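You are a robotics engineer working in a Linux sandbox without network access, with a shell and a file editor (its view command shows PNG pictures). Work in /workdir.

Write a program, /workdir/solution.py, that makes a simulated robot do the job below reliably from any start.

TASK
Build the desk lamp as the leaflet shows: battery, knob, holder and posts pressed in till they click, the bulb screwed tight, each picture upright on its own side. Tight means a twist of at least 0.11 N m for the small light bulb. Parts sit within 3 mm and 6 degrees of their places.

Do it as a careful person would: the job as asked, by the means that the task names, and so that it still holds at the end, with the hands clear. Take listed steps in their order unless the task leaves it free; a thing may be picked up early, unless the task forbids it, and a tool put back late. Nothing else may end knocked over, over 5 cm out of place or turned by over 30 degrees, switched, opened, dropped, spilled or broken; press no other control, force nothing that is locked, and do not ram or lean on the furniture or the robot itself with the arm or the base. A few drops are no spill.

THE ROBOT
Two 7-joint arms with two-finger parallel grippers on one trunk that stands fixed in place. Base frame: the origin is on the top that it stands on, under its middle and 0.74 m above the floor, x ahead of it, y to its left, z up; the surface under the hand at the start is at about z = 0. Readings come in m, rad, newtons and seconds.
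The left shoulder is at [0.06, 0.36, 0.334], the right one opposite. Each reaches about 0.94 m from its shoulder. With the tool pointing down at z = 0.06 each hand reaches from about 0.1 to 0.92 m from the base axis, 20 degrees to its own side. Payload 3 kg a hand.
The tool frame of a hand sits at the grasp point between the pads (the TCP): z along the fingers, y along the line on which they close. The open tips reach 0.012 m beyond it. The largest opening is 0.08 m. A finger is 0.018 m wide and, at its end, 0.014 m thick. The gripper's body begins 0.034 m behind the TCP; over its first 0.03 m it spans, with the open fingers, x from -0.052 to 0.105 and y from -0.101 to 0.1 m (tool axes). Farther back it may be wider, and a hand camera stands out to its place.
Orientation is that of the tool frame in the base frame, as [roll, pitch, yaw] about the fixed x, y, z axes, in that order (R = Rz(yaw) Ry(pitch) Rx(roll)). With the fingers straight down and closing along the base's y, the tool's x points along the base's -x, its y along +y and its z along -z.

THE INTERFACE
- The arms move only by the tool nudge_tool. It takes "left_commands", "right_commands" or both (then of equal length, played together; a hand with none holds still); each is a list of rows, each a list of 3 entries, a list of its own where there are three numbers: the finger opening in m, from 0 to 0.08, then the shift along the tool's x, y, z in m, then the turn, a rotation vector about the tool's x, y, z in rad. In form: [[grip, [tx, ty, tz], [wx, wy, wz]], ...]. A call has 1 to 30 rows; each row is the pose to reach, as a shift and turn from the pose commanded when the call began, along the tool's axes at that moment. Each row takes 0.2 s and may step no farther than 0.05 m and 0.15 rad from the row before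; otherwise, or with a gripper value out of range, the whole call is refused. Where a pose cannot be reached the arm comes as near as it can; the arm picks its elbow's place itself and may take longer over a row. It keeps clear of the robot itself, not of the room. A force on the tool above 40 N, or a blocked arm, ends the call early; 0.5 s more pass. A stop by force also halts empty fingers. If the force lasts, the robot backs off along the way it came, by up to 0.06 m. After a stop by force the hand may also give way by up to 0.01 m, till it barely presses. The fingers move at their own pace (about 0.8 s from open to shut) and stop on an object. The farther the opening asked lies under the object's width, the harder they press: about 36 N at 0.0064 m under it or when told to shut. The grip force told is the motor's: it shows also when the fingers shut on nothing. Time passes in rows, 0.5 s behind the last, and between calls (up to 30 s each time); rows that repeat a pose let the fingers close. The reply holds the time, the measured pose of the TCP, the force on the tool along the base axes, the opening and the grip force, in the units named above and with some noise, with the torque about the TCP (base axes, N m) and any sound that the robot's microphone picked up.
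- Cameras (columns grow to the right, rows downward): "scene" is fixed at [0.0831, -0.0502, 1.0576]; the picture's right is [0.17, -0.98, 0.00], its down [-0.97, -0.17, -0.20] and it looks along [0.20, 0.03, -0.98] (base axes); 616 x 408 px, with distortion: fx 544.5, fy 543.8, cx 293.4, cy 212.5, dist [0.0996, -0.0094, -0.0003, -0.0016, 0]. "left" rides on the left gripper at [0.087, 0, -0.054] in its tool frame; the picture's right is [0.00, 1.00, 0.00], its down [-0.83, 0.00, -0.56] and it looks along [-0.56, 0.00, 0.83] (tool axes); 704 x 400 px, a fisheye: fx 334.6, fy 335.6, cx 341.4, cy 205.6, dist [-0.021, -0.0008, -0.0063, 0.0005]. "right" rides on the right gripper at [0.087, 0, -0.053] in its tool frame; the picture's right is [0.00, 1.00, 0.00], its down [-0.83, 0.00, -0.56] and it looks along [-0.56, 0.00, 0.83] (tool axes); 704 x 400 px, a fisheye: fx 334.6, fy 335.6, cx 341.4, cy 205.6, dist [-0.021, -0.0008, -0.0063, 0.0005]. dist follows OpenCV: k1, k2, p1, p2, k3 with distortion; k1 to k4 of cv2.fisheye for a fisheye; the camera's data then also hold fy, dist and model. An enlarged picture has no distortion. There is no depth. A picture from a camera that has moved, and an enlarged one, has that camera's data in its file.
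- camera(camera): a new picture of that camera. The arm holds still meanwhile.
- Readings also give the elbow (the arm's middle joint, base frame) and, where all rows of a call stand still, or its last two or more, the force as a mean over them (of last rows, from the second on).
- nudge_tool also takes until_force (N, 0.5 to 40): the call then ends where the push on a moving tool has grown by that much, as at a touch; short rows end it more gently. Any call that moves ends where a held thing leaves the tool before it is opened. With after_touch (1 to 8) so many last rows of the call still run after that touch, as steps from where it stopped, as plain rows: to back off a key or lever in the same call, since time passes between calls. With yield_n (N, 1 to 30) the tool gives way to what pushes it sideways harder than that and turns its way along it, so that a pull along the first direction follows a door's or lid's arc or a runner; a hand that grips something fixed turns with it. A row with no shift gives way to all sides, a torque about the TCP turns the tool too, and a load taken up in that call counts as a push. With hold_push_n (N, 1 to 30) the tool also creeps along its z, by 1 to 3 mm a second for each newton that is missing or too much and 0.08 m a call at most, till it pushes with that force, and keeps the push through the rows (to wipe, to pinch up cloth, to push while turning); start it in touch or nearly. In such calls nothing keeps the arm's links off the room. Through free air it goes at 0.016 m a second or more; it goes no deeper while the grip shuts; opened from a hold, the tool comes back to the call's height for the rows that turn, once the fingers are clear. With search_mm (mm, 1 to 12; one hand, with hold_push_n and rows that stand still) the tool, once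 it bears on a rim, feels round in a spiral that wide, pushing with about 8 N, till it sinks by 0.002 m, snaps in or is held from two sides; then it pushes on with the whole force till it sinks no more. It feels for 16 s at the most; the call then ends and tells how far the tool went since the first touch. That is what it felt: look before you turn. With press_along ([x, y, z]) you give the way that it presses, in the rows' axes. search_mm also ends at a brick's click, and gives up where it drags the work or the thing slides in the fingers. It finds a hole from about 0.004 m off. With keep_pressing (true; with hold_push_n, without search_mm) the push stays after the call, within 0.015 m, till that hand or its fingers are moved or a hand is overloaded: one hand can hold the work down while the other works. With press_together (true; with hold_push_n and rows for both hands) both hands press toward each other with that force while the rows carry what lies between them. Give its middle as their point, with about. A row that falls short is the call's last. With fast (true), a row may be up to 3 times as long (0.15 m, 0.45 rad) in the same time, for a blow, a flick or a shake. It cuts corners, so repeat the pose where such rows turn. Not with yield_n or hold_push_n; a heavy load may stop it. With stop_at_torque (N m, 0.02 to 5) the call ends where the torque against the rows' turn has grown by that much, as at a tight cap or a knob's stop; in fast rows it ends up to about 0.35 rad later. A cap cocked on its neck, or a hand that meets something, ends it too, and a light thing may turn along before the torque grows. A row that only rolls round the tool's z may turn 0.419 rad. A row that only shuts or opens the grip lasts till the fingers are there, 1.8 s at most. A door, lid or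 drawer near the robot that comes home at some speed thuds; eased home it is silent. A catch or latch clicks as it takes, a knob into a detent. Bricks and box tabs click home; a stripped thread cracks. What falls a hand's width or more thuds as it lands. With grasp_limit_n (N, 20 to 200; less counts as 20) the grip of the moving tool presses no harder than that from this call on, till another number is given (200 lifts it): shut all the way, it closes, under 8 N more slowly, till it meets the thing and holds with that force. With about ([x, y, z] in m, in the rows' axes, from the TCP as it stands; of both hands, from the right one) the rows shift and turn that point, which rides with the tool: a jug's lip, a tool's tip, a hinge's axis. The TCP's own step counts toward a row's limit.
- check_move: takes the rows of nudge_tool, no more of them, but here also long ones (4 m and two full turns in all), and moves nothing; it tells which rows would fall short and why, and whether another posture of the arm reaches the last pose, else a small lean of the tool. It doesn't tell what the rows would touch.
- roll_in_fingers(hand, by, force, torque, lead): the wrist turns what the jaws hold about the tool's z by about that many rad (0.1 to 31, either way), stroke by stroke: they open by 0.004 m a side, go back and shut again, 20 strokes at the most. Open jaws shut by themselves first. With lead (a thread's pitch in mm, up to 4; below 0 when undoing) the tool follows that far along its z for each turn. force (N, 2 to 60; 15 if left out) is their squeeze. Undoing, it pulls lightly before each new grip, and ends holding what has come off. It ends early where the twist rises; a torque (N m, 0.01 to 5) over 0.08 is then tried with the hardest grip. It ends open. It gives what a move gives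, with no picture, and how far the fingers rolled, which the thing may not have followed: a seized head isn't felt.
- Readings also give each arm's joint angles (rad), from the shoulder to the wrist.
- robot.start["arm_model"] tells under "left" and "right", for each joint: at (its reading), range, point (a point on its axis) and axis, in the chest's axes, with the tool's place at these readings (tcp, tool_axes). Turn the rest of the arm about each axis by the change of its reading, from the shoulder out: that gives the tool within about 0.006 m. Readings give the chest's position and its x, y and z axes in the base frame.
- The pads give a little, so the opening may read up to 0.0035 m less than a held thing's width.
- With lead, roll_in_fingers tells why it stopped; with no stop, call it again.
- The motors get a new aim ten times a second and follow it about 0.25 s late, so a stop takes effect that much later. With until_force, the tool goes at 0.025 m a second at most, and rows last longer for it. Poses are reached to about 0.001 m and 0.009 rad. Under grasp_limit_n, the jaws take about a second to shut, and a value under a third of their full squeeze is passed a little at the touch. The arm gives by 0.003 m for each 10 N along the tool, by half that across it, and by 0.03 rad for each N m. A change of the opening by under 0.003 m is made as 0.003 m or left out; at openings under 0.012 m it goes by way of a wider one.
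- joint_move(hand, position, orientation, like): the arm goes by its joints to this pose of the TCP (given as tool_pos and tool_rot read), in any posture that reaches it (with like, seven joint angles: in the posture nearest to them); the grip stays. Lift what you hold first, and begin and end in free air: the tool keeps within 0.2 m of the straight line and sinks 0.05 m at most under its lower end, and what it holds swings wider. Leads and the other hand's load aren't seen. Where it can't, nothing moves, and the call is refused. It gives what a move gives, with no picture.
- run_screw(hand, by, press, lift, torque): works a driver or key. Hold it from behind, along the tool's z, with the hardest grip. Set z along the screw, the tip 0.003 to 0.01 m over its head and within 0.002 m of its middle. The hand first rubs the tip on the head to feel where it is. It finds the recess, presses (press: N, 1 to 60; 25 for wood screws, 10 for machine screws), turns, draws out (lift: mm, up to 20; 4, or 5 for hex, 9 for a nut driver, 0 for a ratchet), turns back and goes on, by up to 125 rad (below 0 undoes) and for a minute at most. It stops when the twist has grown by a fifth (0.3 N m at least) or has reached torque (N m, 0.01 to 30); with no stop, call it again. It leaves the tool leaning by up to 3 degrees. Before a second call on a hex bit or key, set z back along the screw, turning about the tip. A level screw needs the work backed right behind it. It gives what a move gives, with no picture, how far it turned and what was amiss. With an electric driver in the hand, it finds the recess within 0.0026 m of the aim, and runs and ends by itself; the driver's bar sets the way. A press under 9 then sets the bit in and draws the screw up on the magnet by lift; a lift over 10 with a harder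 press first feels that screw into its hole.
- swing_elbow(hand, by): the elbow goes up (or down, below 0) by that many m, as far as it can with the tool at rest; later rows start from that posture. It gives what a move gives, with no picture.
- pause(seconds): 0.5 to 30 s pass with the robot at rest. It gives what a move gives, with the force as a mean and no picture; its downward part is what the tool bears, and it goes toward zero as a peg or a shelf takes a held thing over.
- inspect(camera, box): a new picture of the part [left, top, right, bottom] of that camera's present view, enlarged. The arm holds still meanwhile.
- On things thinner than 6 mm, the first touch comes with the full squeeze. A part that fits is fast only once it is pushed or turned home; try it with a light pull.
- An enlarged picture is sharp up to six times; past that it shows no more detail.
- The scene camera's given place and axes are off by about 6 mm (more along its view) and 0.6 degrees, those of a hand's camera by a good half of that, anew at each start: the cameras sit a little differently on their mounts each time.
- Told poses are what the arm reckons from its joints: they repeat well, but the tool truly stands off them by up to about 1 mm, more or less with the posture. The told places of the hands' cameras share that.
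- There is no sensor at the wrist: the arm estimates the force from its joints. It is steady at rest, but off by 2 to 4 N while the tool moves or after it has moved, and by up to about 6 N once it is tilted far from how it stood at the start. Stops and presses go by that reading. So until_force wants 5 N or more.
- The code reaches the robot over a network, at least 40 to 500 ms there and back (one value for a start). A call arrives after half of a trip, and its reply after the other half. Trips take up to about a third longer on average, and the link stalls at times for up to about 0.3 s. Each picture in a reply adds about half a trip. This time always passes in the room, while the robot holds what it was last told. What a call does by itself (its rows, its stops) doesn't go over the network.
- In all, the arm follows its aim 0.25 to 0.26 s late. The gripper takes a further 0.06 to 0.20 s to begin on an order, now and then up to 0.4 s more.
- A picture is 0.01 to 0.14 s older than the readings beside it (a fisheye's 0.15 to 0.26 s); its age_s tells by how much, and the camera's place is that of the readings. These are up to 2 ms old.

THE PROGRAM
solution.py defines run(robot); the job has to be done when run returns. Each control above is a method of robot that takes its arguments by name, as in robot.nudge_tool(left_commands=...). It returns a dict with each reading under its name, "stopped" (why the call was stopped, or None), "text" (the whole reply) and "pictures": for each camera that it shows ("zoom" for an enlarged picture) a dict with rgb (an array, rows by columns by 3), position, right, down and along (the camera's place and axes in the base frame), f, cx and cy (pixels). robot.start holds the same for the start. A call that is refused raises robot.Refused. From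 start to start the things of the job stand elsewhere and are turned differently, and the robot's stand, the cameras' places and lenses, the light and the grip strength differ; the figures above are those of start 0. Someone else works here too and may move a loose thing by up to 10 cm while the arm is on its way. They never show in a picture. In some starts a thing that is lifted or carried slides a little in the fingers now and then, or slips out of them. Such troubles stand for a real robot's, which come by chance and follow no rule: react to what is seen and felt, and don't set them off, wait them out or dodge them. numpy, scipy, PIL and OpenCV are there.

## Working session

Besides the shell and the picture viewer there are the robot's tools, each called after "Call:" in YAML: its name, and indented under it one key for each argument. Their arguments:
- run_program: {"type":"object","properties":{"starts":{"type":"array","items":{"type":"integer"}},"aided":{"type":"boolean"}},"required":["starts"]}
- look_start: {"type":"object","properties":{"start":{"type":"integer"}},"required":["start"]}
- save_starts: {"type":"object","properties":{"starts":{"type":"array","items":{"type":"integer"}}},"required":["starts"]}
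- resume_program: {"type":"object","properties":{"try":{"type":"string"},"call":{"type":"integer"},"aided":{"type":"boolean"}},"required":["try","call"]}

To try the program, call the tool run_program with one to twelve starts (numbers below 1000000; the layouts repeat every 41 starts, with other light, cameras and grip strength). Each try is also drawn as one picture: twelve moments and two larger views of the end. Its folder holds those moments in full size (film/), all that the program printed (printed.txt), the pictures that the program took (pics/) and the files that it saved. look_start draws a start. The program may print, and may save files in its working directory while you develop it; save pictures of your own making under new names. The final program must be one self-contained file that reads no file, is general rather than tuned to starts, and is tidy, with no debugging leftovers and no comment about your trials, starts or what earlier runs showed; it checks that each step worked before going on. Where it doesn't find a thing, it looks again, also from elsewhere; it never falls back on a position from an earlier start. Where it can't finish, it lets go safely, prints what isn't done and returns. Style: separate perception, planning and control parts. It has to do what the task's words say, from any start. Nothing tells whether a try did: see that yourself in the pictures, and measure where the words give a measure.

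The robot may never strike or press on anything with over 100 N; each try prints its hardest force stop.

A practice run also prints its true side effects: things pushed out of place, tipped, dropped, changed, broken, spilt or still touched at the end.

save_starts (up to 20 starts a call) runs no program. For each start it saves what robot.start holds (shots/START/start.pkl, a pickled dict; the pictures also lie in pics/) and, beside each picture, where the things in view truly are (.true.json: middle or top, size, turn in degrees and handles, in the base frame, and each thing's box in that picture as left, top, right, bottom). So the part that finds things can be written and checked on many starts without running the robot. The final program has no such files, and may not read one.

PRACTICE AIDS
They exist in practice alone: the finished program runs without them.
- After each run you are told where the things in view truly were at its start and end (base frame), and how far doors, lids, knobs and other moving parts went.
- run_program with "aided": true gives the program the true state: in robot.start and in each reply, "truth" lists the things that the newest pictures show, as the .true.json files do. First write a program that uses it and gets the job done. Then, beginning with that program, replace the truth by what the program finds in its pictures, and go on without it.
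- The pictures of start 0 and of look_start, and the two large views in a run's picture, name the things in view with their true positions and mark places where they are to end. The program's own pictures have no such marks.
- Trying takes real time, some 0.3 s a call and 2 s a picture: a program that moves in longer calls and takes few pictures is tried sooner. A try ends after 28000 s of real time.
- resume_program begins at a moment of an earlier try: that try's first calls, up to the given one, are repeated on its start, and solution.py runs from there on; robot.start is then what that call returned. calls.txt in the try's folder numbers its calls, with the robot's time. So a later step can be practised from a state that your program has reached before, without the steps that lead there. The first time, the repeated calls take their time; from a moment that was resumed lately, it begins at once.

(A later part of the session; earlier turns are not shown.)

```bash
cd /workdir/dev; cat p9_build.py
```

```text
# ======================================================================================
# Control: building the lamp
# ======================================================================================

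TOUCH = 8.0


class Fitting:
    """One attempt to make a held part fast in its seat."""

    PRESS, TIGHT, LEAD, THREAD = 32.0, 0.11, 2.8 * MM, 5 * math.pi
    HOME, MOUTHS = 2.0 * MM, {"click": 1.3 * MM, "screw": 4 * MM, "slide": 5 * MM, "loose": 5 * MM}
    PECKS = 0.8 * MM * np.array([(0, 0), (0, 1), (0, -1), (1, 0), (-1, 0), (0, 2), (0, -2), (0, 0)])

    def __init__(self, crew, scout, part, reach):
        self.crew, self.scout, self.part, self.reach = crew, scout, part, reach
        self.world, self.arm = crew.world, crew.arms[reach.hand]
        self.seat = inv(self.world.things["base"].pose) @ reach.pose
        self.aside = (0.0, 0.0)
        self.clicks_before, self.turned, self.fast, self.tool = crew.link.clicks, 0.0, False, reach.tool

    @property
    def place(self):
        return self.world.things["base"].pose @ self.seat

    @property
    def proud(self):
        return (inv(self.place) @ self.arm.held.pose)[2, 3]

    @property
    def on_rim(self):
        return self.proud > self.part.entry - self.MOUTHS[self.part.fit] and not self.clicked

    @property
    def clicked(self):
        return self.crew.link.clicks > self.clicks_before

    def over(self, height):
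        """The tool pose that holds the part at a height over its seat, or a little aside of it."""
        x, y = self.aside
        return shift(z=height) @ self.place @ shift(x + self.part.draw / 3, y) @ inv(self.arm.load.pose)

    def gauge_panel(self):
        """Measures a panel where its lower end, which is hard to tell from the base's wood, shows against the table.

        Seen edge on, it shows that it has slid, but not how far: that takes a look from the side."""
        near = max(np.array([(35.5, 0, 3), (-35.5, 0, 3)]) * MM, key=lambda end: apply(self.arm.load.pose, end)[0])
        self.arm.glide(self.crew.tactics.backdrop(self.reach, apply(self.arm.load.pose, near)))
        before = self.arm.load.middle
        self.scout.gauge(self.arm.hand)
        if np.linalg.norm(self.arm.load.middle - before) > 0.003:
            self.scout.gauge_across(self.arm.hand)
        self.arm.glide(self.reach.before, 0.015)

    def line_up(self):
        """Brings the part to just over its seat; False if a close look shows that the reach has to be planned anew."""
        arm, part = self.arm, self.part
        self.crew.travel(arm.hand, self.reach.posture)
        if part.fit == "slide":
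            self.gauge_panel()
        for height in (0.016, 0.008):
            self.scout.locate(arm.hand, "base")
            if part.fit != "slide":
                self.scout.gauge(arm.hand)
            distance, angle = gap(self.over(self.reach.short), self.reach.tool)
            if distance > 0.008 or angle > 0.1:
                return False
            if arm.steer(self.over(part.entry + height), until_force=TOUCH):
                arm.rise(0.02)
                raise Setback(f"the {part.name} met something over its seat")
        return True

    def lower(self):
        """Lowers the part till it bears: slowly through the mouth and over the last stretch."""
        entry, end = self.part.entry, self.reach.short - 0.002
        heights = [*np.arange(entry + 0.001, entry - 0.004, -0.0012), *np.arange(entry - 0.005, 0.012, -0.008),
                   *np.arange(min(entry - 0.005, 0.01), end, -0.002), end]
        for _ in range(3):
            rest = [self.over(height) for height in heights if height < self.proud or height == end]
            if not self.arm.play(rest, until_force=TOUCH) or self.part.fit != "slide" or self.on_rim or self.proud < self.HOME:
                return

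    def hook_in(self):
        """Dips one long edge of the battery into its narrow clip, brings it up against that side and rights it there."""
        def tilted(side, across, height, lean):
            edge = shift(y=side * BATTERY.high[1])
            return (self.place @ shift(self.part.draw / 3, side * across * MM, self.part.entry + height * MM)
                    @ edge @ turn(x=-side * lean) @ inv(edge) @ inv(self.arm.load.pose))

        steps = [(-2, 6, 0.1), (-2, 5, 0.2), *[(-2, height, 0.2) for height in (3, 1, -0.5, -2, -2)],
                 *[(across, -2, 0.2) for across in (-1, 0, 1, 1.5, 1.5)], *[(1.5, -2, lean) for lean in (0.15, 0.1, 0.05, 0)]]
        paths = {side: np.array([tilted(side, *step) for step in steps]) for side in (1, -1)}
        rooms = {side: self.crew.planner.hand_room(path, hand_spheres(self.arm.width)).min() for side, path in paths.items()}
        side = max(rooms, key=rooms.get)
        if rooms[side] > 0:
            self.arm.play(paths[side], until_force=2 * TOUCH)
            self.world.move("base", shift(*side * 1.0 * MM * self.place[:3, 1]) @ self.world.things["base"].pose)
            self.arm.steer(self.over(self.proud))
            self.lower()

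    def find_mouth(self):
        """Lowers the part; as long as it lands on the rim, lifts it and tries a little aside."""
        for x, y in self.PECKS:
            if not self.on_rim:
                return
            self.aside = (2 * x if self.part.fit == "slide" else x, y)
            self.arm.home_in(self.over(self.part.entry + 0.002), self.arm.load.pose[:3, 3])
            self.lower()

    def draw_back(self, distance):
        if distance:
            self.arm.glide(shift(*-distance * self.place[:3, 0]) @ self.arm.aim, 0.001)

    def insert(self, second_way):
        """Lowers the part and presses what has to click; the second way is to rub round on the rim for the way in."""
        arm, fit, short = self.arm, self.part.fit, self.reach.short
        if self.part.shape is BATTERY and not second_way:
            self.hook_in()
        self.find_mouth()
        if second_way and fit in ("click", "loose") and self.on_rim:
            arm.play([arm.aim] * 5, hold_push_n=12.0, search_mm=2.5, press_along=(-arm.pose[2, :3]).tolist())
        if fit == "click" and not self.clicked:
            arm.relax()
            self.draw_back(self.part.draw)
            arm.glide(shift(z=short - 0.012 - self.proud) @ arm.aim, 0.0015, until_force=self.PRESS * (0.6 if short else 1))
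        arm.relax()
        if fit in ("click", "loose") and not self.clicked:
            self.scout.gauge(arm.hand)
        if self.on_rim or self.proud > 0.05:
            arm.rise(self.part.entry + 0.012 - self.proud)
            raise Setback(f"the {self.part.name} didn't go in")

    def release(self):
        self.tool, self.fast = self.arm.aim, self.part.fit in ("slide", "loose") or self.part.fit == "click" and self.clicked
        self.world.put(self.part.name, Thing(self.part.shape, self.place), "base")
        self.arm.let_go(self.reach.grasp.opening, shift(z=0.06) @ self.tool)

    def over_globe(self, height=0.0):
        """The tool pose, upright and turned as the hand is now, from which the bulb is screwed."""
        x, y, z = apply(self.place, (0, 0, 0.048 + height))
        return flat_pose(x, y, yaw_of(self.arm.pose @ FINGERS_DOWN), z) @ FINGERS_DOWN

    def come_to_globe(self, height=0.0):
        if self.arm.steer(self.over_globe(height), until_force=2 * TOUCH):
            self.arm.rise(0.05)
            raise Setback("the fingers don't get round the bulb")

    def straddle_globe(self):
        """Brings the open fingers round the globe and back to where a stroke begins; returns that stroke's length."""
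        first, length, blocked = self.crew.tactics.stroke(self.arm.hand, self.arm.joints, self.over_globe(), self.arm.grip)
        self.come_to_globe(0.08 * blocked)
        with suppress(OutOfReach):
            self.arm.glide(self.over_globe(0.08 * blocked) @ turn(z=first))
        self.come_to_globe()
        return length

    def screw(self):
        """Runs the bulb down its thread, then tightens it under a push that keeps the light base from turning along."""
        arm, stopped, firm = self.arm, False, 0
        arm.grip = 0.05
        arm.steer(self.over_globe(0.04))
        while not stopped and (free_run := self.THREAD - 1.2 - self.turned) > 0.1:
            rolled, stopped = arm.roll(min(self.straddle_globe(), free_run), self.TIGHT, self.LEAD)
            self.turned += rolled
        for _ in range(14):
            angle = min(self.straddle_globe(), 0.37)
            firm = firm + 1 if arm.wring(angle, squeeze=28.0, push=13.0) > 2 * self.TIGHT else 0
            self.turned += angle
            self.fast = firm >= (1 if self.turned > self.THREAD + 0.2 else 4)
            if self.fast:
                break
        arm.rise(0.06)

    def press_home(self):
        """Presses a part that is all but in its seat down with a fingertip."""
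        arm, tool = self.arm, self.tool
        tip = np.array([np.clip(-0.3 * tool[2, 0], -0.009, 0.009), 0.005, 0.012])
        on_top = shift(*apply(self.place, (self.part.draw, 0, self.part.shape.high[2])) - apply(tool, tip)) @ tool
        arm.steer(shift(z=0.04) @ on_top)
        arm.set_grip(0.0)
        arm.steer(shift(z=-0.002) @ on_top, until_force=TOUCH)
        self.draw_back(2 * self.part.draw)
        arm.steer(shift(z=-0.014) @ arm.aim, 0.002, until_force=self.PRESS if self.part.fit == "click" else 12.0)
        arm.rise(0.05)
        arm.set_grip(0.04)
        self.fast = self.clicked

    def make_sure(self):
        """Screws or presses the part home unless it is fast, and looks at it in its seat; tells whether it is home."""
        arm, part = self.arm, self.part
        for _ in range(3):
            if not self.fast:
                self.crew.return_to(arm.hand, shift(z=0.06) @ self.tool, self.reach.posture)
                self.scout.locate(arm.hand, "base")
                self.screw() if part.fit == "screw" else self.press_home()
            self.scout.locate(arm.hand, "base")
            proud = self.scout.confirm(arm.hand, part.name)
            down = proud < self.HOME or self.turned > 0.9 * self.THREAD
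            if {"click": self.clicked, "screw": self.fast and down}.get(part.fit, down):
                return True
            self.fast = False
        self.world.put(part.name, Thing(part.shape, shift(z=proud) @ self.place))
        return False


class Builder:
    """Brings part after part from where it lies to its seat."""

    PATIENCE, STEPS_A_PART, FUMBLES = 16, 60, 4

    def __init__(self, robot):
        self.crew = Crew(robot)
        self.scout = Scout(self.crew)
        self.world, self.tactics, self.arms = self.crew.world, self.crew.tactics, self.crew.arms
        self.to_do, self.fumbles, self.source, self.berths, self.fitting = list(STEPS), 0, None, {}, None

    @property
    def holder(self):
        """The arm that holds a part, or None."""
        return next((arm for arm in self.arms.values() if arm.part), None)

    def close_on(self, arm, part, grasp, pose):
        """Goes straight in to the grasp, shuts the fingers and makes sure that the part is between them."""
        tool = pose @ grasp.pose
        arm.grip = grasp.opening
        if arm.steer(tool @ shift(z=-0.035), until_force=TOUCH) or arm.steer(tool, 0.003, until_force=TOUCH):
            grazed = gap(arm.pose, tool)[0] < 0.0025
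            arm.glide(arm.aim @ shift(z=-0.001 if grazed else -0.04))
            if not grazed:
                raise Lost(part.name, "or something else was in the fingers' way")
        arm.set_grip(0.0)
        arm.link.rest()
        if not max(grasp.width - 0.0036, arm.EMPTY) < arm.width < grasp.width + 0.002:
            arm.let_go(grasp.opening, tool @ shift(z=-0.06))
            raise Lost(part.name, "didn't come to lie between the fingers")
        in_hand = inv(arm.pose) @ pose
        in_hand[1, 3] -= apply(in_hand, grasp.pose[:3, 3])[1]
        arm.hold(part, in_hand)

    def pick(self, part, reach):
        """Picks the part up, unless a close look shows that the reach has to be planned anew."""
        arm = self.arms[reach.hand]
        self.crew.travel(reach.hand, reach.posture)
        arm.set_grip(reach.grasp.gape)
        self.scout.locate(reach.hand, part.name)
        pose = self.world.things[part.name].pose
        distance, angle = gap(pose @ reach.grasp.pose, reach.tool)
        if distance < 0.005 and angle < 0.1 and self.tactics.feasible([replace(reach, pose=pose)], [part.name]):
            self.close_on(arm, part, reach.grasp, pose)
            self.source, self.fumbles = (pose, self.world.carriers[part.name]), 0
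            self.world.take(part.name)
            arm.rise(0.045, 0.012)

    def put_down(self, part, reach):
        arm = self.arms[reach.hand]
        self.crew.travel(reach.hand, reach.posture)
        self.scout.gauge(reach.hand)
        if gap(reach.pose @ inv(arm.load.pose), reach.pose @ reach.grasp.pose)[0] > 0.004:
            return
        arm.steer(shift(z=reach.short - 0.5 * MM) @ reach.pose @ inv(arm.load.pose), until_force=6.0)
        self.world.put(part.name, Thing(part.shape, reach.pose), self.source[1] if reach.pose is self.source[0] else None)
        arm.let_go(reach.grasp.opening, arm.aim @ shift(z=-0.06))
        arm.set_grip(reach.grasp.gape)
        self.scout.locate(reach.hand, part.name)

    def hand_over(self, part, give, take):
        giver, taker = self.arms[give.hand], self.arms[take.hand]
        self.crew.travel(give.hand, give.posture)
        giver.steer(give.tool)
        self.crew.travel(take.hand, take.posture, alone=False)
        taker.set_grip(take.grasp.gape)
        self.scout.gauge(give.hand)
        view = self.crew.look(take.hand, grown(giver.held, 0.008))
        pose, match = in_fingers(view, giver.held, giver.pose, IN_OTHER_HAND)
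        pose = pose if match > 0.3 else giver.held.pose
        distance, angle = gap(pose @ take.grasp.pose, take.tool)
        giver.load.pose = inv(giver.pose) @ pose
        if distance < 0.008 and angle < 0.12 and self.tactics.clearance(giver.grasp, take.grasp) > 2 * MM:
            self.close_on(taker, part, take.grasp, pose)
            giver.let_go(give.grasp.opening, giver.aim @ shift(z=-0.06))

    def seat(self, part, reach):
        """Lines the part up over its seat, lowers it in and lets go."""
        fitting = Fitting(self.crew, self.scout, part, reach)
        self.fitting, self.berths["base"] = fitting, fitting.seat
        if fitting.line_up():
            fitting.insert(second_way=self.fumbles % 2 == 1)
            fitting.release()

    def shove(self, name, reach, push):
        """Pushes a thing along the table with open fingers, unless a close look shows that it stands elsewhere."""
        arm = self.arms[reach.hand]
        self.crew.travel(reach.hand, reach.posture)
        arm.set_grip(arm.WIDE)
        self.scout.locate(reach.hand, name)
        pose = self.world.things[name].pose
        if gap(pose @ reach.grasp.pose, reach.tool)[0] > 0.005:
            return
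        arm.set_grip(reach.grasp.opening)
        if arm.steer(reach.tool, until_force=TOUCH):
            arm.rise(0.06)
            self.tactics.tried.append(reach)
            raise Setback(f"the fingers don't get down beside the {name}")
        arm.glide(shift(*push + 0.009 * unit(push)) @ arm.aim, 0.003, until_force=20.0)
        pushed = max((arm.pose[:3, 3] - reach.tool[:3, 3]) @ unit(push) - 0.009, 0.0)
        self.world.move(name, shift(*pushed * unit(push)) @ pose)
        self.tactics.leeway[name] -= pushed
        arm.glide(shift(*-0.006 * unit(push)) @ arm.aim)
        arm.rise(0.06)
        arm.set_grip(arm.WIDE)
        self.scout.locate(reach.hand, name)

    def way_down(self, arm, finals):
        """A reach that lays the arm's load down: where it can be taken further, or back, or at least on a free place."""
        load = arm.part, arm.hand, arm.grasp
        return (self.tactics.resting_place(*load, finals) or cheapest(self.tactics.laying(*load, [self.source[0]]))
                or self.tactics.last_resort(*load))

    def advance(self, part):
        """Takes the part one step toward its seat; after too many setbacks with one grasp, it is laid down for a new one."""
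        arm, finals = self.holder, self.tactics.final_grasps(part)
        if arm is None:
            step, reaches = self.pick, [self.tactics.pick(part, self.world.things[part.name].pose, finals).reach]
            if reaches[0] is None and (shove := self.tactics.shove(part)):
                return self.shove(*shove)
        elif self.fumbles < self.FUMBLES and (ways := self.tactics.seatings(part, arm.hand, [arm.grasp])):
            step, reaches = self.seat, [min(ways, key=lambda way: way.cost + 0.7 * joint_span(arm.joints, way.posture))]
        elif self.fumbles < self.FUMBLES and (meeting := self.tactics.meeting(part, arm.hand, arm.grasp, finals)):
            step, reaches = self.hand_over, meeting
        else:
            step, reaches = self.put_down, [self.way_down(arm, finals)]
        if reaches[0] is None:
            raise Setback(f"there is no way on with the {part.name}")
        try:
            step(part, *reaches)
        except Setback:
            self.tactics.tried += reaches
            raise

    def is_seated(self, part):
        return self.world.carriers.get(part.name) == "base"

    def fit(self, part):
        """Works at one part till it is seated; looks over the table again when things go astray or setbacks pile up."""
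        self.tactics.tried, self.berths = [], {}
        if carrier := self.world.carriers[part.name]:
            self.berths[carrier] = inv(self.world.things[carrier].pose) @ self.world.things[part.name].pose
        setbacks, doubtful = 0, False
        for _ in range(self.STEPS_A_PART):
            try:
                if self.world.astray or doubtful:
                    doubtful = False
                    self.scout.resurvey(part, self.berths)
                if not self.is_seated(part):
                    self.advance(part)
                elif self.fitting.make_sure():
                    return
                else:
                    raise Setback(f"the {part.name} stands proud")
            except Setback as setback:
                print(f"Setback: {setback}")
                setbacks += 5 if isinstance(setback, NotFound) else 1
                self.fumbles += 1
                doubtful = setbacks % 4 == 3
                if isinstance(setback, Lost) and not (self.holder and setback.name == part.name):
                    self.world.astray.add(setback.name)
                if setbacks >= self.PATIENCE:
                    break
        raise Setback(f"the {part.name} couldn't be fitted")

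    def build(self):
        for attempts_left in (2, 1, 0):
            try:
                self.scout.survey()
                break
            except Setback as setback:
                print(f"Setback: {setback}")
                if not attempts_left:
                    raise
        while self.to_do:
            self.fit(self.to_do[0])
            self.to_do.pop(0)

    def withdraw(self):
        """Lays down whatever is still held, if need be right where it is, and takes both hands clear."""
        for _ in range(3):
            with suppress(Setback):
                if (arm := self.holder) and (reach := self.way_down(arm, self.tactics.final_grasps(arm.part))):
                    self.put_down(arm.part, reach)
        if arm := self.holder:
            with suppress(Setback):
                arm.glide(shift(z=-arm.pose[2, 3]) @ arm.aim, until_force=6.0)
            with suppress(Setback):
                arm.let_go(arm.WIDE, shift(z=0.06) @ arm.aim)
        for hand in 2 * HANDS:
            with suppress(Setback):
                self.crew.park(hand)


def run(robot):
    builder = Builder(robot)
    try:
        builder.build()
        print("The lamp is built.")
    except Exception as trouble:
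        print(f"Stopped: {trouble}. Not fitted: {', '.join(part.name for part in builder.to_do)}.")
    builder.withdraw()
```

```bash
cd /workdir/dev; cat p3_vision.py p4_find.py
```

```text
# ======================================================================================
# Perception: pictures, their colours, and fitting shapes to them
# ======================================================================================

# Mean and spread of log(red / green), log(blue / green) and log brightness, each less the table's.
TINTS = [(TABLE, (0.0, -0.01, -0.05), (0.035, 0.06, 0.4)), (TABLE, (0.05, -0.08, -0.4), (0.04, 0.06, 0.3)),
         (WHITE, (0.14, 0.07, 0.25), (0.045, 0.08, 0.4)), (WOOD, (0.33, -0.25, -0.05), (0.07, 0.09, 0.4)),
         (DARK, (0.14, 0.08, -1.0), (0.08, 0.15, 0.25)), (DARK, (0.3, -0.15, -1.6), (0.2, 0.3, 0.4)),
         (RED, (1.1, 0.0, -0.6), (0.3, 0.12, 0.5)), (BLUE, (-0.3, 0.6, -0.5), (0.2, 0.17, 0.5)),
         (GREEN, (-0.6, -0.68, -0.3), (0.2, 0.15, 0.5)), (YELLOW, (0.35, -1.3, -0.4), (0.12, 0.4, 0.6))]


def contrast(change):
    """The size of a change in red, green and blue; a change of hue counts for more than one of brightness."""
    return np.sqrt(change.mean(-1) ** 2 + 4 * change.var(-1))


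class View:
    """An enlarged (distortion-free) picture with the pose of its camera: x right, y down, z ahead.

    `balance` is the table's tint in this camera; `hands` are the robot's own parts that may be in the way."""

    def __init__(self, picture, pose, balance=None, hands=()):
        self.rgb, self.pose, self.hands = picture["rgb"], pose, list(hands)
        self.f, self.centre = picture["f"], np.array([picture["cx"], picture["cy"]])
        self.size = np.array(self.rgb.shape[1::-1])
        self._blurred = {}
        self.balance = self._table_tint() if balance is None else balance

    def blurred(self, sigma):
        if sigma not in self._blurred:
            self._blurred[sigma] = cv2.GaussianBlur(self.rgb.astype(np.float32), (0, 0), sigma)
        return self._blurred[sigma]

    def _tints(self):
        red, green, blue = np.log(self.blurred(1.5) + 4).transpose(2, 0, 1)
        return np.stack([red - green, blue - green, (red + green + blue) / 3])

    def _table_tint(self):
        tints = self._tints()[:, ::4, ::4].reshape(3, -1)
        return np.median(tints[:, tints[0] < np.percentile(tints[0], 55)], axis=1)

    @cached_property
    def colours(self):
        tints = self._tints()
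        cost = [sum(((t - float(zero + m)) / s) ** 2 + 2 * math.log(s) for t, zero, m, s in zip(tints, self.balance, mean, spread))
                for _, mean, spread in TINTS]
        return np.array([colour for colour, _, _ in TINTS], np.uint8)[np.argmin(cost, axis=0)]

    def edge_maps(self, width):
        """For normals at 0, 45, 90 and 135 degrees: how clear an edge lies within about `width` px of each pixel."""
        image, maps = np.log(self.blurred(1.5) + 12), []
        down, across = np.gradient(image, axis=(0, 1))
        for angle in np.arange(4) * math.pi / 4:
            slope = contrast(math.cos(angle) * across + math.sin(angle) * down)
            near = cv2.dilate(slope ** 2 / (slope ** 2 + 0.02 ** 2), np.ones((int(width) | 1,) * 2, np.uint8))
            maps.append(cv2.GaussianBlur(near, (0, 0), width / 2))
        return np.array(maps)

    def colours_at(self, pixels):
        x, y = np.moveaxis(np.clip(pixels.round().astype(int), 0, self.size - 1), -1, 0)
        return self.colours[y, x]

    def pixels(self, points):
        """Where points given in the camera's frame appear."""
        return self.f * points[..., :2] / np.maximum(points[..., 2:], 1e-3) + self.centre

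    def shows(self, pixels, border=3):
        return ((pixels > border) & (pixels < self.size - 1 - border)).all(-1)

    def hidden(self, points, things):
        """Which of the points (room frame) lie behind one of the things or the hands."""
        return np.any([thing.hides(self.pose[:3, 3], points) for thing in [*things, *self.hands]], axis=0)

    def flattened(self, centre, count, pitch, things=()):
        """The colours on a level grid of 2 * count + 1 points a side, rows along y.

        It holds ANY where tall things are in the way, and where low ones account for the colour."""
        steps = np.arange(-count, count + 1) * pitch
        points = centre + np.stack([*np.meshgrid(steps, steps), np.zeros((len(steps),) * 2)], -1).reshape(-1, 3)
        pixels = self.pixels(apply(inv(self.pose), points))
        colours, seen = self.colours_at(pixels), self.shows(pixels)
        for thing in [*things, *self.hands]:
            doubted = seen & ((colours == thing.shape.main_colour) | (thing.corners[:, 2].max() > 0.05))
            seen[doubted] = ~thing.hides(self.pose[:3, 3], points[doubted])
        return np.where(seen, colours, ANY).reshape(len(steps), -1)


@dataclass
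class Outline:
    """Samples of a shape's visible edges: in the shape's frame, in the picture, and what lies inside them."""
    points: np.ndarray
    pixels: np.ndarray
    normals: np.ndarray
    edge: np.ndarray
    colour: np.ndarray
    rim: np.ndarray

    @property
    def weights(self):
        """What each sample counts for in a match: more on the rim, and more if its direction is rare."""
        weight = np.where(self.rim, 1, 0.3)
        weight = weight / ((self.normals @ self.normals.T) ** 8 @ weight + 10)
        return weight / (weight.sum() + 0.1)


def outline(view, shape, pose, blockers=(), count=400):
    """The outline of a shape whose pose is given in the camera's frame."""
    eye = inv(pose)[:3, 3]
    a, b = shape.edges[:, 0], shape.edges[:, 1]
    front = np.einsum("ij,ikj->ik", eye - a, shape.edges[:, 2:]) > 0
    rim = front[:, 0] != front[:, 1]
    edges = np.flatnonzero(rim | (front[:, 0] & shape.sharp))
    ends = view.pixels(apply(pose, shape.edges[edges, :2]))
    length = np.minimum(np.linalg.norm(ends[:, 1] - ends[:, 0], axis=1), 3000)
    total = np.cumsum(length)
    at = np.arange(1, total[-1], min(max(total[-1] / count, 2.5), 12))
    which = np.searchsorted(total, at)
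    edge = edges[which]
    points = b[edge] + ((total[which] - at) / length[which])[:, None] * (a[edge] - b[edge])
    seen = apply(pose, points)
    pixels = view.pixels(seen)
    keep = view.shows(pixels) & (seen[:, 2] > 0.02)
    keep[keep] = ~shape.hides(eye, points[keep]) & ~view.hidden(apply(view.pose, seen[keep]), blockers)
    edge, points, pixels = edge[keep], points[keep], pixels[keep]
    along = unit(view.pixels(apply(pose, points + 1e-4 * unit(b[edge] - a[edge]))) - pixels)
    normals = along[:, ::-1] * (1, -1)
    inward = view.pixels(apply(pose, points + 1e-4 * unit(shape.inside[edge] - points))) - pixels
    normals *= np.where((inward * normals).sum(1) > 0, -1, 1)[:, None]
    return Outline(points, pixels, normals, edge, shape.colour[edge], rim[edge])


def find_edges(view, line, reach):
    """For each sample of an outline: how far outward the picture's edge lies (px), and how clear it is."""
    step = max(1.0, reach / 8)
    steps = np.arange(-math.ceil(reach / step) - 3, math.ceil(reach / step) + 4) * step
    image = view.blurred(0.7 if step < 2 else 1.5 if step < 4 else 3.0)
    places = line.pixels[:, None] + steps[:, None] * line.normals[:, None]
    sideways = 2 * step * line.normals[:, None, ::-1] * (1, -1)
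    profile = sum(cv2.remap(image, (places + k * sideways).astype(np.float32), None, cv2.INTER_LINEAR,
                            borderMode=cv2.BORDER_REPLICATE) for k in (-1, 0, 1)) / 3
    slope = contrast((profile[:, 2:] - profile[:, :-2]) / (profile.mean((1, 2), keepdims=True) + 12))
    before, here, after = slope[:, 1:-3], slope[:, 2:-2], slope[:, 3:-1]
    own = (view.colours_at(places) == line.colour[:, None]) | (line.colour == ANY)[:, None]
    suits = np.where(own[:, :-6], 1, 0.4) * np.where(own[:, 6:] & line.rim[:, None], 0.6, 1)
    clear = suits * here ** 2 / (here ** 2 + 0.05 ** 2) * ((here >= before) & (here > after))
    merit = clear * np.sqrt(here) * np.exp(-0.7 * (steps[3:-3] / reach) ** 2)
    best, rows = merit.argmax(1), np.arange(len(merit))
    before, here, after = before[rows, best], here[rows, best], after[rows, best]
    fine = np.clip(0.5 * (after - before) / np.maximum(2 * here - before - after, 1e-6), -0.5, 0.5)
    return steps[3:-3][best] + fine * step, clear[rows, best]


@dataclass
class Sighting:
    """A shape in a view. `place` gives its pose in the camera's frame for the unknowns of a fit."""
    view: View
    shape: Shape
    place: object
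    blockers: list = field(default_factory=list)

    def edges(self, x, reach):
        """The outline, the picture's edges within `reach` (m) of it, and that reach in px."""
        pose = self.place(x)
        line = outline(self.view, self.shape, pose, self.blockers)
        if len(line.points) < 8:
            return None
        window = float(np.clip(reach * self.view.f / apply(pose, line.points)[:, 2].mean(), 2.0, 60.0))
        return (line, *find_edges(self.view, line, window), window)

    def match(self, x):
        """How well the picture bears the shape out, from 0 to 1."""
        found = self.edges(x, 1.0 * MM)
        if found is None:
            return 0.0
        line, offset, clear, window = found
        return float(line.weights @ (clear / (1 + (offset / (0.5 * window)) ** 4)))


def match_of(view, shape, pose, blockers=()):
    return Sighting(view, shape, lambda _: inv(view.pose) @ pose, blockers).match(None)


def likeliest(view, thing, poses, count):
    """Of many poses near a thing's own, the few distinct ones that lay its outline best on the picture's edges."""
    line = outline(view, thing.shape, inv(view.pose) @ thing.pose, count=250)
    seen = inv(view.pose) @ poses
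    pixels = view.pixels(line.points @ seen[:, :3, :3].transpose(0, 2, 1) + seen[:, None, :3, 3])
    x, y = np.moveaxis(np.clip(pixels.round().astype(int), 0, view.size - 1), -1, 0)
    facing = np.round(np.arctan2(*line.normals.T[::-1]) * 4 / math.pi).astype(int) % 4
    scores, best = view.edge_maps(5)[facing, y, x] @ line.weights, []
    for _ in range(count):
        best.append(int(np.argmax(scores)))
        scores[np.abs(pixels - pixels[best[-1]]).max((1, 2), initial=0) < 15] = -1
    return poses[best]


def adjust(sightings, spread, reaches):
    """Finds the unknowns (zero, give or take `spread`) that lay the sighted shapes on the pictures' edges.

    `reaches` are the distances (m) within which edges are looked for, round by round."""
    spread = np.asarray(spread, float)
    x = np.zeros(len(spread))
    for reach in reaches:
        found = [(s, *edges) for s in sightings if (edges := s.edges(x, reach))]
        for _ in range(3):
            gram, pull = np.diag(spread ** -2), -x / spread ** 2
            for s, line, offset, clear, window in found:
                def miss(at):
                    moved = s.view.pixels(apply(s.place(at), line.points)) - line.pixels
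                    return offset - (moved * line.normals).sum(1)
                now = miss(x)
                jac = np.stack([(now - miss(x + d)) * 1e5 for d in 1e-5 * np.eye(len(x))], 1)
                weight = clear * np.where(line.rim, 1, 0.4) / (1 + (now / (0.35 * window)) ** 2) ** 2 / window ** 2
                gram += jac.T @ (jac * weight[:, None])
                pull += jac.T @ (now * weight)
            x = x + np.linalg.solve(gram, pull)
    return x


def narrowing(reach):
    """Reaches for `adjust`, from the given one down to a fine one."""
    return np.geomspace(reach, 0.45 * MM, 3 + int(math.log(max(reach / MM, 1)) / 0.5))


def refine(views, thing, frame, spread, reach, blockers=()):
    """Fits a thing that may be off by `spread`: along and about the frame's axes, then about its own z.

    Returns its pose and how well it matches."""
    local = inv(frame) @ thing.pose

    def pose(x):
        return frame @ step_pose(x[:6]) @ local @ turn(z=x[6])

    sightings = [Sighting(view, thing.shape, lambda x, back=inv(view.pose): back @ pose(x), blockers) for view in views]
    x = adjust(sightings, np.maximum(spread, 1e-6), narrowing(reach))
    return pose(x), max(s.match(x) for s in sightings)


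def silhouette(view, thing, centre, count, pitch):
    """The thing's colours as they would show on the grid of `View.flattened`; TABLE beside it."""
    eye, out = view.pose[:3, 3], np.full((2 * count + 1,) * 2, TABLE, np.uint8)
    for piece in thing.shape.pieces:
        rays = apply(thing.pose, piece.points) - eye
        if isinstance(piece, Mark) and rays[0] @ thing.pose[:3, :3] @ piece.normal > 0:
            continue
        level = eye[:2] + rays[:, :2] * (centre[2] - eye[2]) / np.minimum(rays[:, 2:], -0.02)
        corners = (16 * ((level - centre[:2]) / pitch + count)).round().astype(np.int32)
        cv2.fillPoly(out, [corners if isinstance(piece, Mark) else cv2.convexHull(corners)], piece.colour, cv2.LINE_8, 4)
    return out


def search(view, shape, stances, around, radius, blockers=()):
    """Slides the shape, in each stance (a pose at the origin), over the picture near a place.

    Returns (score, pose) for each stance, best first; a score of 1 means that all colours agree."""
    pitch = max(shape.radius / 40, radius / 70, 0.6 * MM)
    count, slide = int(1.45 * shape.radius / pitch) + 4, int(radius / pitch)
    maps, found = {}, []
    for stance in stances:
        middle = apply(stance, shape.middle)
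        centre = np.array([*around[:2], round(min(middle[2], 0.02), 2)])
        if centre[2] not in maps:
            flat = view.flattened(centre, count + slide, pitch, blockers)
            maps[centre[2]] = {c: np.where(flat == ANY, 0.4, flat == c).astype(np.float32) for c in shape.colours}
        pose = shift(*(centre - middle)[:2]) @ stance
        drawn = silhouette(view, Thing(shape, pose), centre, count, pitch)
        body = (drawn != TABLE).astype(np.uint8)
        halo = cv2.dilate(body, np.ones((9, 9), np.uint8)) - body
        areas = {c: max(int((drawn == c).sum()), 1) for c in maps[centre[2]]}
        score = 0
        for colour, area in areas.items():
            weights = (drawn == colour) * area ** -0.3 / sum(a ** 0.7 for a in areas.values())
            weights = weights - (colour == shape.main_colour) * 0.8 * halo / max(halo.sum(), 1)
            score = score + cv2.matchTemplate(maps[centre[2]][colour], weights.astype(np.float32), cv2.TM_CCORR)
        _, best, _, at = cv2.minMaxLoc(score)
        found.append((best, shift(*(np.array(at) - slide) * pitch) @ pose))
    return sorted(found, key=lambda f: -f[0])


# ======================================================================================
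# Perception: finding things
# ======================================================================================

# By how much a thing may be off what is believed: along x, y, z, about x, y, z, and about its own axis.
RESTING = (0.01, 0.01, 0.7 * MM, 0.008, 0.008, 0.2, 0.0)
NEARLY = (0.004, 0.004, 0.8 * MM, 0.008, 0.008, 0.05, 0.0)
TUMBLED = (0.01, 0.01, 0.004, 0.08, 0.08, 0.2, 0.0)
SEATED = (0.001, 0.001, 0.003, 0.03, 0.03, 0.03, 0.0)
LODGED = (0.003, 0.003, 0.003, 0.06, 0.06, 0.06, 0.0)
IN_HAND = (0.002, 0.4 * MM, 0.002, 0.012, 0.05, 0.02, 0.0)
IN_OTHER_HAND = (0.002, 0.001, 0.002, 0.015, 0.05, 0.02, 0.0)
TABLE_MIDDLE, TABLE_STEPS, TABLE_PITCH = np.array([0.3, 0.0, 0.012]), 140, 0.005


@dataclass
class Find:
    score: float
    thing: Thing


def respin(view, thing, frame, spread, blockers=()):
    """Fits the turn of a round thing, which may have rolled, about its own axis; returns its pose and how well it matches."""
    angles = np.radians(np.arange(-40, 50, 8))
    merit = [match_of(view, thing.shape, thing.pose @ turn(z=angle), blockers) - 0.05 * abs(angle) for angle in angles]
    pose = thing.pose @ turn(z=angles[np.argmax(merit)])
    return refine([view], Thing(thing.shape, pose), frame, (*spread[:6], 0.1), 1.5 * MM, blockers)


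def settle(view, thing, spread, reach, blockers=()):
    """Fits a resting thing to a view."""
    frame = shift(*thing.middle)
    pose, match = refine([view], thing, frame, spread, reach, blockers)
    return respin(view, Thing(HOLDER, pose), frame, spread, blockers) if thing.shape is HOLDER else (pose, match)


def spot(view, shape, around, radius, blockers=()):
    """The likeliest pose of a shape that rests within `radius` of a place."""
    best = Find(0.0, None)
    for score, pose in search(view, shape, STANCES[shape.kind], around, radius, blockers)[:3]:
        if score > max(0.3, best.score):
            pose, match = settle(view, Thing(shape, pose), RESTING, 0.002 + 0.05 * shape.radius, blockers)
            best = max(best, Find(score * (0.5 + 0.5 * match), Thing(shape, pose)), key=lambda find: find.score)
    return best


def patches(view, shape, colour, blockers):
    """Places on the table that show about as much of a colour as the shape would."""
    mask = (view.flattened(TABLE_MIDDLE, TABLE_STEPS, TABLE_PITCH, blockers) == colour).astype(np.float32)
    size = int(min(1.2 * shape.radius, 0.09) / TABLE_PITCH) + 1
    share = cv2.blur(mask, (size, size)) - cv2.blur(mask, (3 * size, 3 * size))
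    for _ in range(10):
        _, most, _, at = cv2.minMaxLoc(share)
        if most < 0.12:
            return
        cv2.circle(share, at, int(shape.radius / TABLE_PITCH) + 1, 0, -1)
        place = TABLE_MIDDLE[:2] + (np.array(at) - TABLE_STEPS) * TABLE_PITCH
        if 0 < place[0] < 0.78 and abs(place[1]) < 0.66:
            yield place


def find_things(views, shapes, known):
    """Looks for the named shapes all over the table; `known` things are ruled out. Returns those found."""
    finds = [(name, spot(view, shape, place, 0.01 + min(shape.radius, 0.12), known))
             for name, shape in shapes.items() for view in views for place in patches(view, shape, shape.main_colour, known)]
    found = {}
    for name, find in sorted(finds, key=lambda pair: -pair[1].score):
        if find.score > 0.5 and name not in found and not any(overlap(find.thing, other) for other in found.values()):
            found[name] = find.thing
    return found


def overlap(a, b):
    def covers(thing, point):
        return (np.abs(apply(inv(thing.pose), point) - thing.shape.middle) < thing.shape.high - thing.shape.middle + 0.004).all()
    return covers(a, b.middle) or covers(b, a.middle)


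def leads(views, shape, known):
    """Rough poses at which a lost part may be lying, the likeliest first."""
    finds = [search(view, shape, TUMBLES[shape], place, 0.01 + shape.radius, known)[0]
             for view in views for colour in shape.colours for place in patches(view, shape, colour, known)]
    things = []
    for score, pose in sorted(finds, key=lambda find: -find[0]):
        if score > 0.3 and not any(overlap(Thing(shape, pose), other) for other in things):
            things.append(Thing(shape, pose))
    return things


def propped(thing, others, eye):
    """The pose of a thing that seems, from the eye, to lie on the table, if it really lies or leans on the others."""
    shape, middle = thing.shape, thing.middle
    points = apply(thing.pose, shape.low + (shape.high - shape.low) * np.mgrid[0:1:9j, 0:1:9j, 0:1:9j].reshape(3, -1).T)
    ground = np.zeros(len(points))
    for other, corners in [(other, corners) for other in others for corners in other.shape.bulk]:
        if (top := apply(other.pose, corners)[:, 2].max()) < 0.05:
            local = apply(inv(other.pose), points)
            over = ((local > corners.min(0)) & (local < corners.max(0)))[:, :2].all(1)
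            ground[over] = np.maximum(ground[over], top)
    levers = np.c_[np.ones(len(points)), points[:, 1] - middle[1], middle[0] - points[:, 0]]
    lift, *tilt = linprog((1, 0, 0), -levers, np.maximum(points[:, 2], 0) - ground, bounds=[(0, 1), *[(-0.5, 0.5)] * 2]).x
    return shift(*middle + (eye - middle) * lift / (eye - middle)[2]) @ turn(*tilt) @ shift(*-middle) @ thing.pose


def study(views, lead, known):
    """How a lost part lies near a lead, going by close views of which the first is from above."""
    shape, finds = lead.shape, []
    for _, flat in search(views[0], shape, TUMBLES[shape], lead.middle, 0.035, known)[:6]:
        raised = propped(Thing(shape, flat), known, views[0].pose[:3, 3])
        for pose in [flat, raised] if gap(flat, raised)[0] > MM else [flat]:
            pose, _ = refine(views, Thing(shape, pose), shift(*apply(pose, shape.middle)), TUMBLED, 0.005, known)
            agreement = [search(view, shape, [pose], apply(pose, shape.middle), 0, known)[0][0]
                         * (0.5 + 0.5 * match_of(view, shape, pose, known)) for view in views]
            finds.append(Find(float(np.mean(agreement)), Thing(shape, pose)))
    return max(finds, key=lambda find: find.score)


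def find_leaflet(views):
    finds = [spot(view, LEAFLET_FOOT, (0.56, 0.06), 0.2) for view in views]
    best = max(finds, key=lambda find: find.score)
    if best.score < 0.15:
        return None
    return Thing(LEAFLET, refine(views, Thing(LEAFLET, best.thing.pose), shift(*best.thing.middle), RESTING, 0.008)[0])


def right_edge(views):
    """The y at which the table ends on the right, or None if no view shows it."""
    for view in views:
        flat = view.flattened(TABLE_MIDDLE * (1, 1, 0), TABLE_STEPS, TABLE_PITCH)[:, TABLE_STEPS - 25:TABLE_STEPS + 25]
        first = int(np.argmax((flat == TABLE).mean(1) > 0.5))
        if first > 3 and (flat[first - 3] != ANY).mean() > 0.5:
            return TABLE_MIDDLE[1] + (first - TABLE_STEPS) * TABLE_PITCH
    return None


def panels_in(rack, views):
    """In which slot each panel stands, going by the pictures' colours; None if the views don't tell."""
    poses, names = [rack.pose @ shift(*np.array(place) * MM) for place in RACK_PLACES], list(PANELS)
    face = np.stack(np.meshgrid(np.linspace(-25, 25, 11), 0, np.linspace(28, 85, 11)), -1).reshape(-1, 3) * MM
    votes = np.zeros((len(poses), len(names)))
    for view in views:
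        for k, pose in enumerate(poses):
            pixels = view.pixels(apply(inv(view.pose) @ pose, face))
            facing = abs(unit(apply(inv(pose), view.pose[:3, 3]))[1])
            seen = view.colours_at(pixels)[view.shows(pixels)]
            votes[k] += [facing * (seen == PANELS[name].pieces[1].colour).sum() for name in names]
    slots, which = linear_sum_assignment(votes, maximize=True)
    if (votes[slots, which] < 3).sum() > 1:
        return None
    return {names[k]: Thing(PANELS[names[k]], poses[slot]) for slot, k in zip(slots, which)}


def calibrate(views, base):
    """From views of the base by one hand: the correction to its camera's mount, and the base's pose."""
    fits = [(view, *refine([view], base, base.pose, (0.01, 0.01, 0.01, 0.03, 0.03, 0.03, 0), 0.01)) for view in views]
    seen = [(view.pose, inv(view.pose) @ pose) for view, pose, match in fits if match > 0.5]
    if len(seen) < 3:
        return None
    level = flat_pose(*base.pose[:2, 3], yaw_of(base.pose))
    noise = np.array([0.2, 0.2, 0.3, 1.5, 1.5, 0.7]) * MM
    doubt = np.array([3, 3, 5, 7, 7, 7, 20, 20, 0.4, 1.5, 1.5, 100]) * MM

    def misses(x):
        back, mount = inv(level @ step_pose(x[6:])), step_pose(x[:6])
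        return np.concatenate([step_of(back @ camera @ mount @ pose) / noise for camera, pose in seen] + [x / doubt])

    fit = least_squares(misses, np.zeros(12), x_scale=MM, loss="soft_l1", f_scale=2.0)
    if np.sqrt(np.mean(fit.fun ** 2)) > 2.5:
        return None
    return step_pose(fit.x[:6]), level @ step_pose(fit.x[6:])


def in_fingers(view, held, tool, spread=IN_HAND):
    """Fits a held thing, which may have slid or swung between the pads; returns its pose and how well it matches."""
    shape, local = held.shape, inv(tool) @ held.pose
    step = 1.2 * MM / np.linalg.norm(apply(local, shape.points), axis=1).max()
    swings = np.array([turn(y=k * step) for k in range(-int(0.25 / step), int(0.25 / step) + 1)])
    depths = np.arange(-0.006, min(0.012 - apply(local, shape.points)[:, 2].min(), 0.028), MM)
    slides = np.array([shift(x * MM, 0, z) for x in range(-6, 7) for z in depths])
    starts = list(likeliest(view, held, (tool @ slides[:, None] @ swings @ local).reshape(-1, 4, 4), 5))
    if shape is ROOF:
        spread, spins = (*spread[:6], 0.1), np.array([turn(z=angle) for angle in np.arange(-0.5, 0.5, step)])
        poses = tool @ np.array([shift(z=z) for z in depths[::2]])[:, None, None] @ swings[::2, None] @ local @ spins
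        starts += list(likeliest(view, held, poses.reshape(-1, 4, 4), 3))
    best = refine([view], held, tool, spread, 0.002)
    needed = best[1] + 0.03
    for pose in starts:
        for reach in (0.002, 0.001):
            pose, match = refine([view], Thing(shape, pose), tool, spread, reach)
        if match > needed:
            best, needed = (pose, match), match
    return respin(view, Thing(shape, best[0]), tool, spread) if shape is HOLDER else best


def in_seat(view, thing, blockers, spread=SEATED):
    """Fits a thing that should be in its seat, but may stand proud or askew; returns its pose and how well it matches."""
    best = refine([view], thing, thing.pose, spread, 0.003, blockers)
    middle = thing.pose @ shift(*thing.shape.middle)
    starts = [(shift(z=height) @ thing.pose, spread) for height in (0.004, 0.008)]
    if best[1] < 0.5 and thing.shape.radius < 0.04:
        starts += [(shift(z=0.004) @ middle @ turn(*tilt) @ inv(middle) @ thing.pose, LODGED)
                   for tilt in ((0.3, 0), (-0.3, 0), (0, 0.2), (0, -0.2))]
    for pose, doubt in starts:
        other = refine([view], Thing(thing.shape, pose), thing.pose, doubt, 0.003, blockers)
        best = other if other[1] > best[1] + 0.1 else best
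    return best
```

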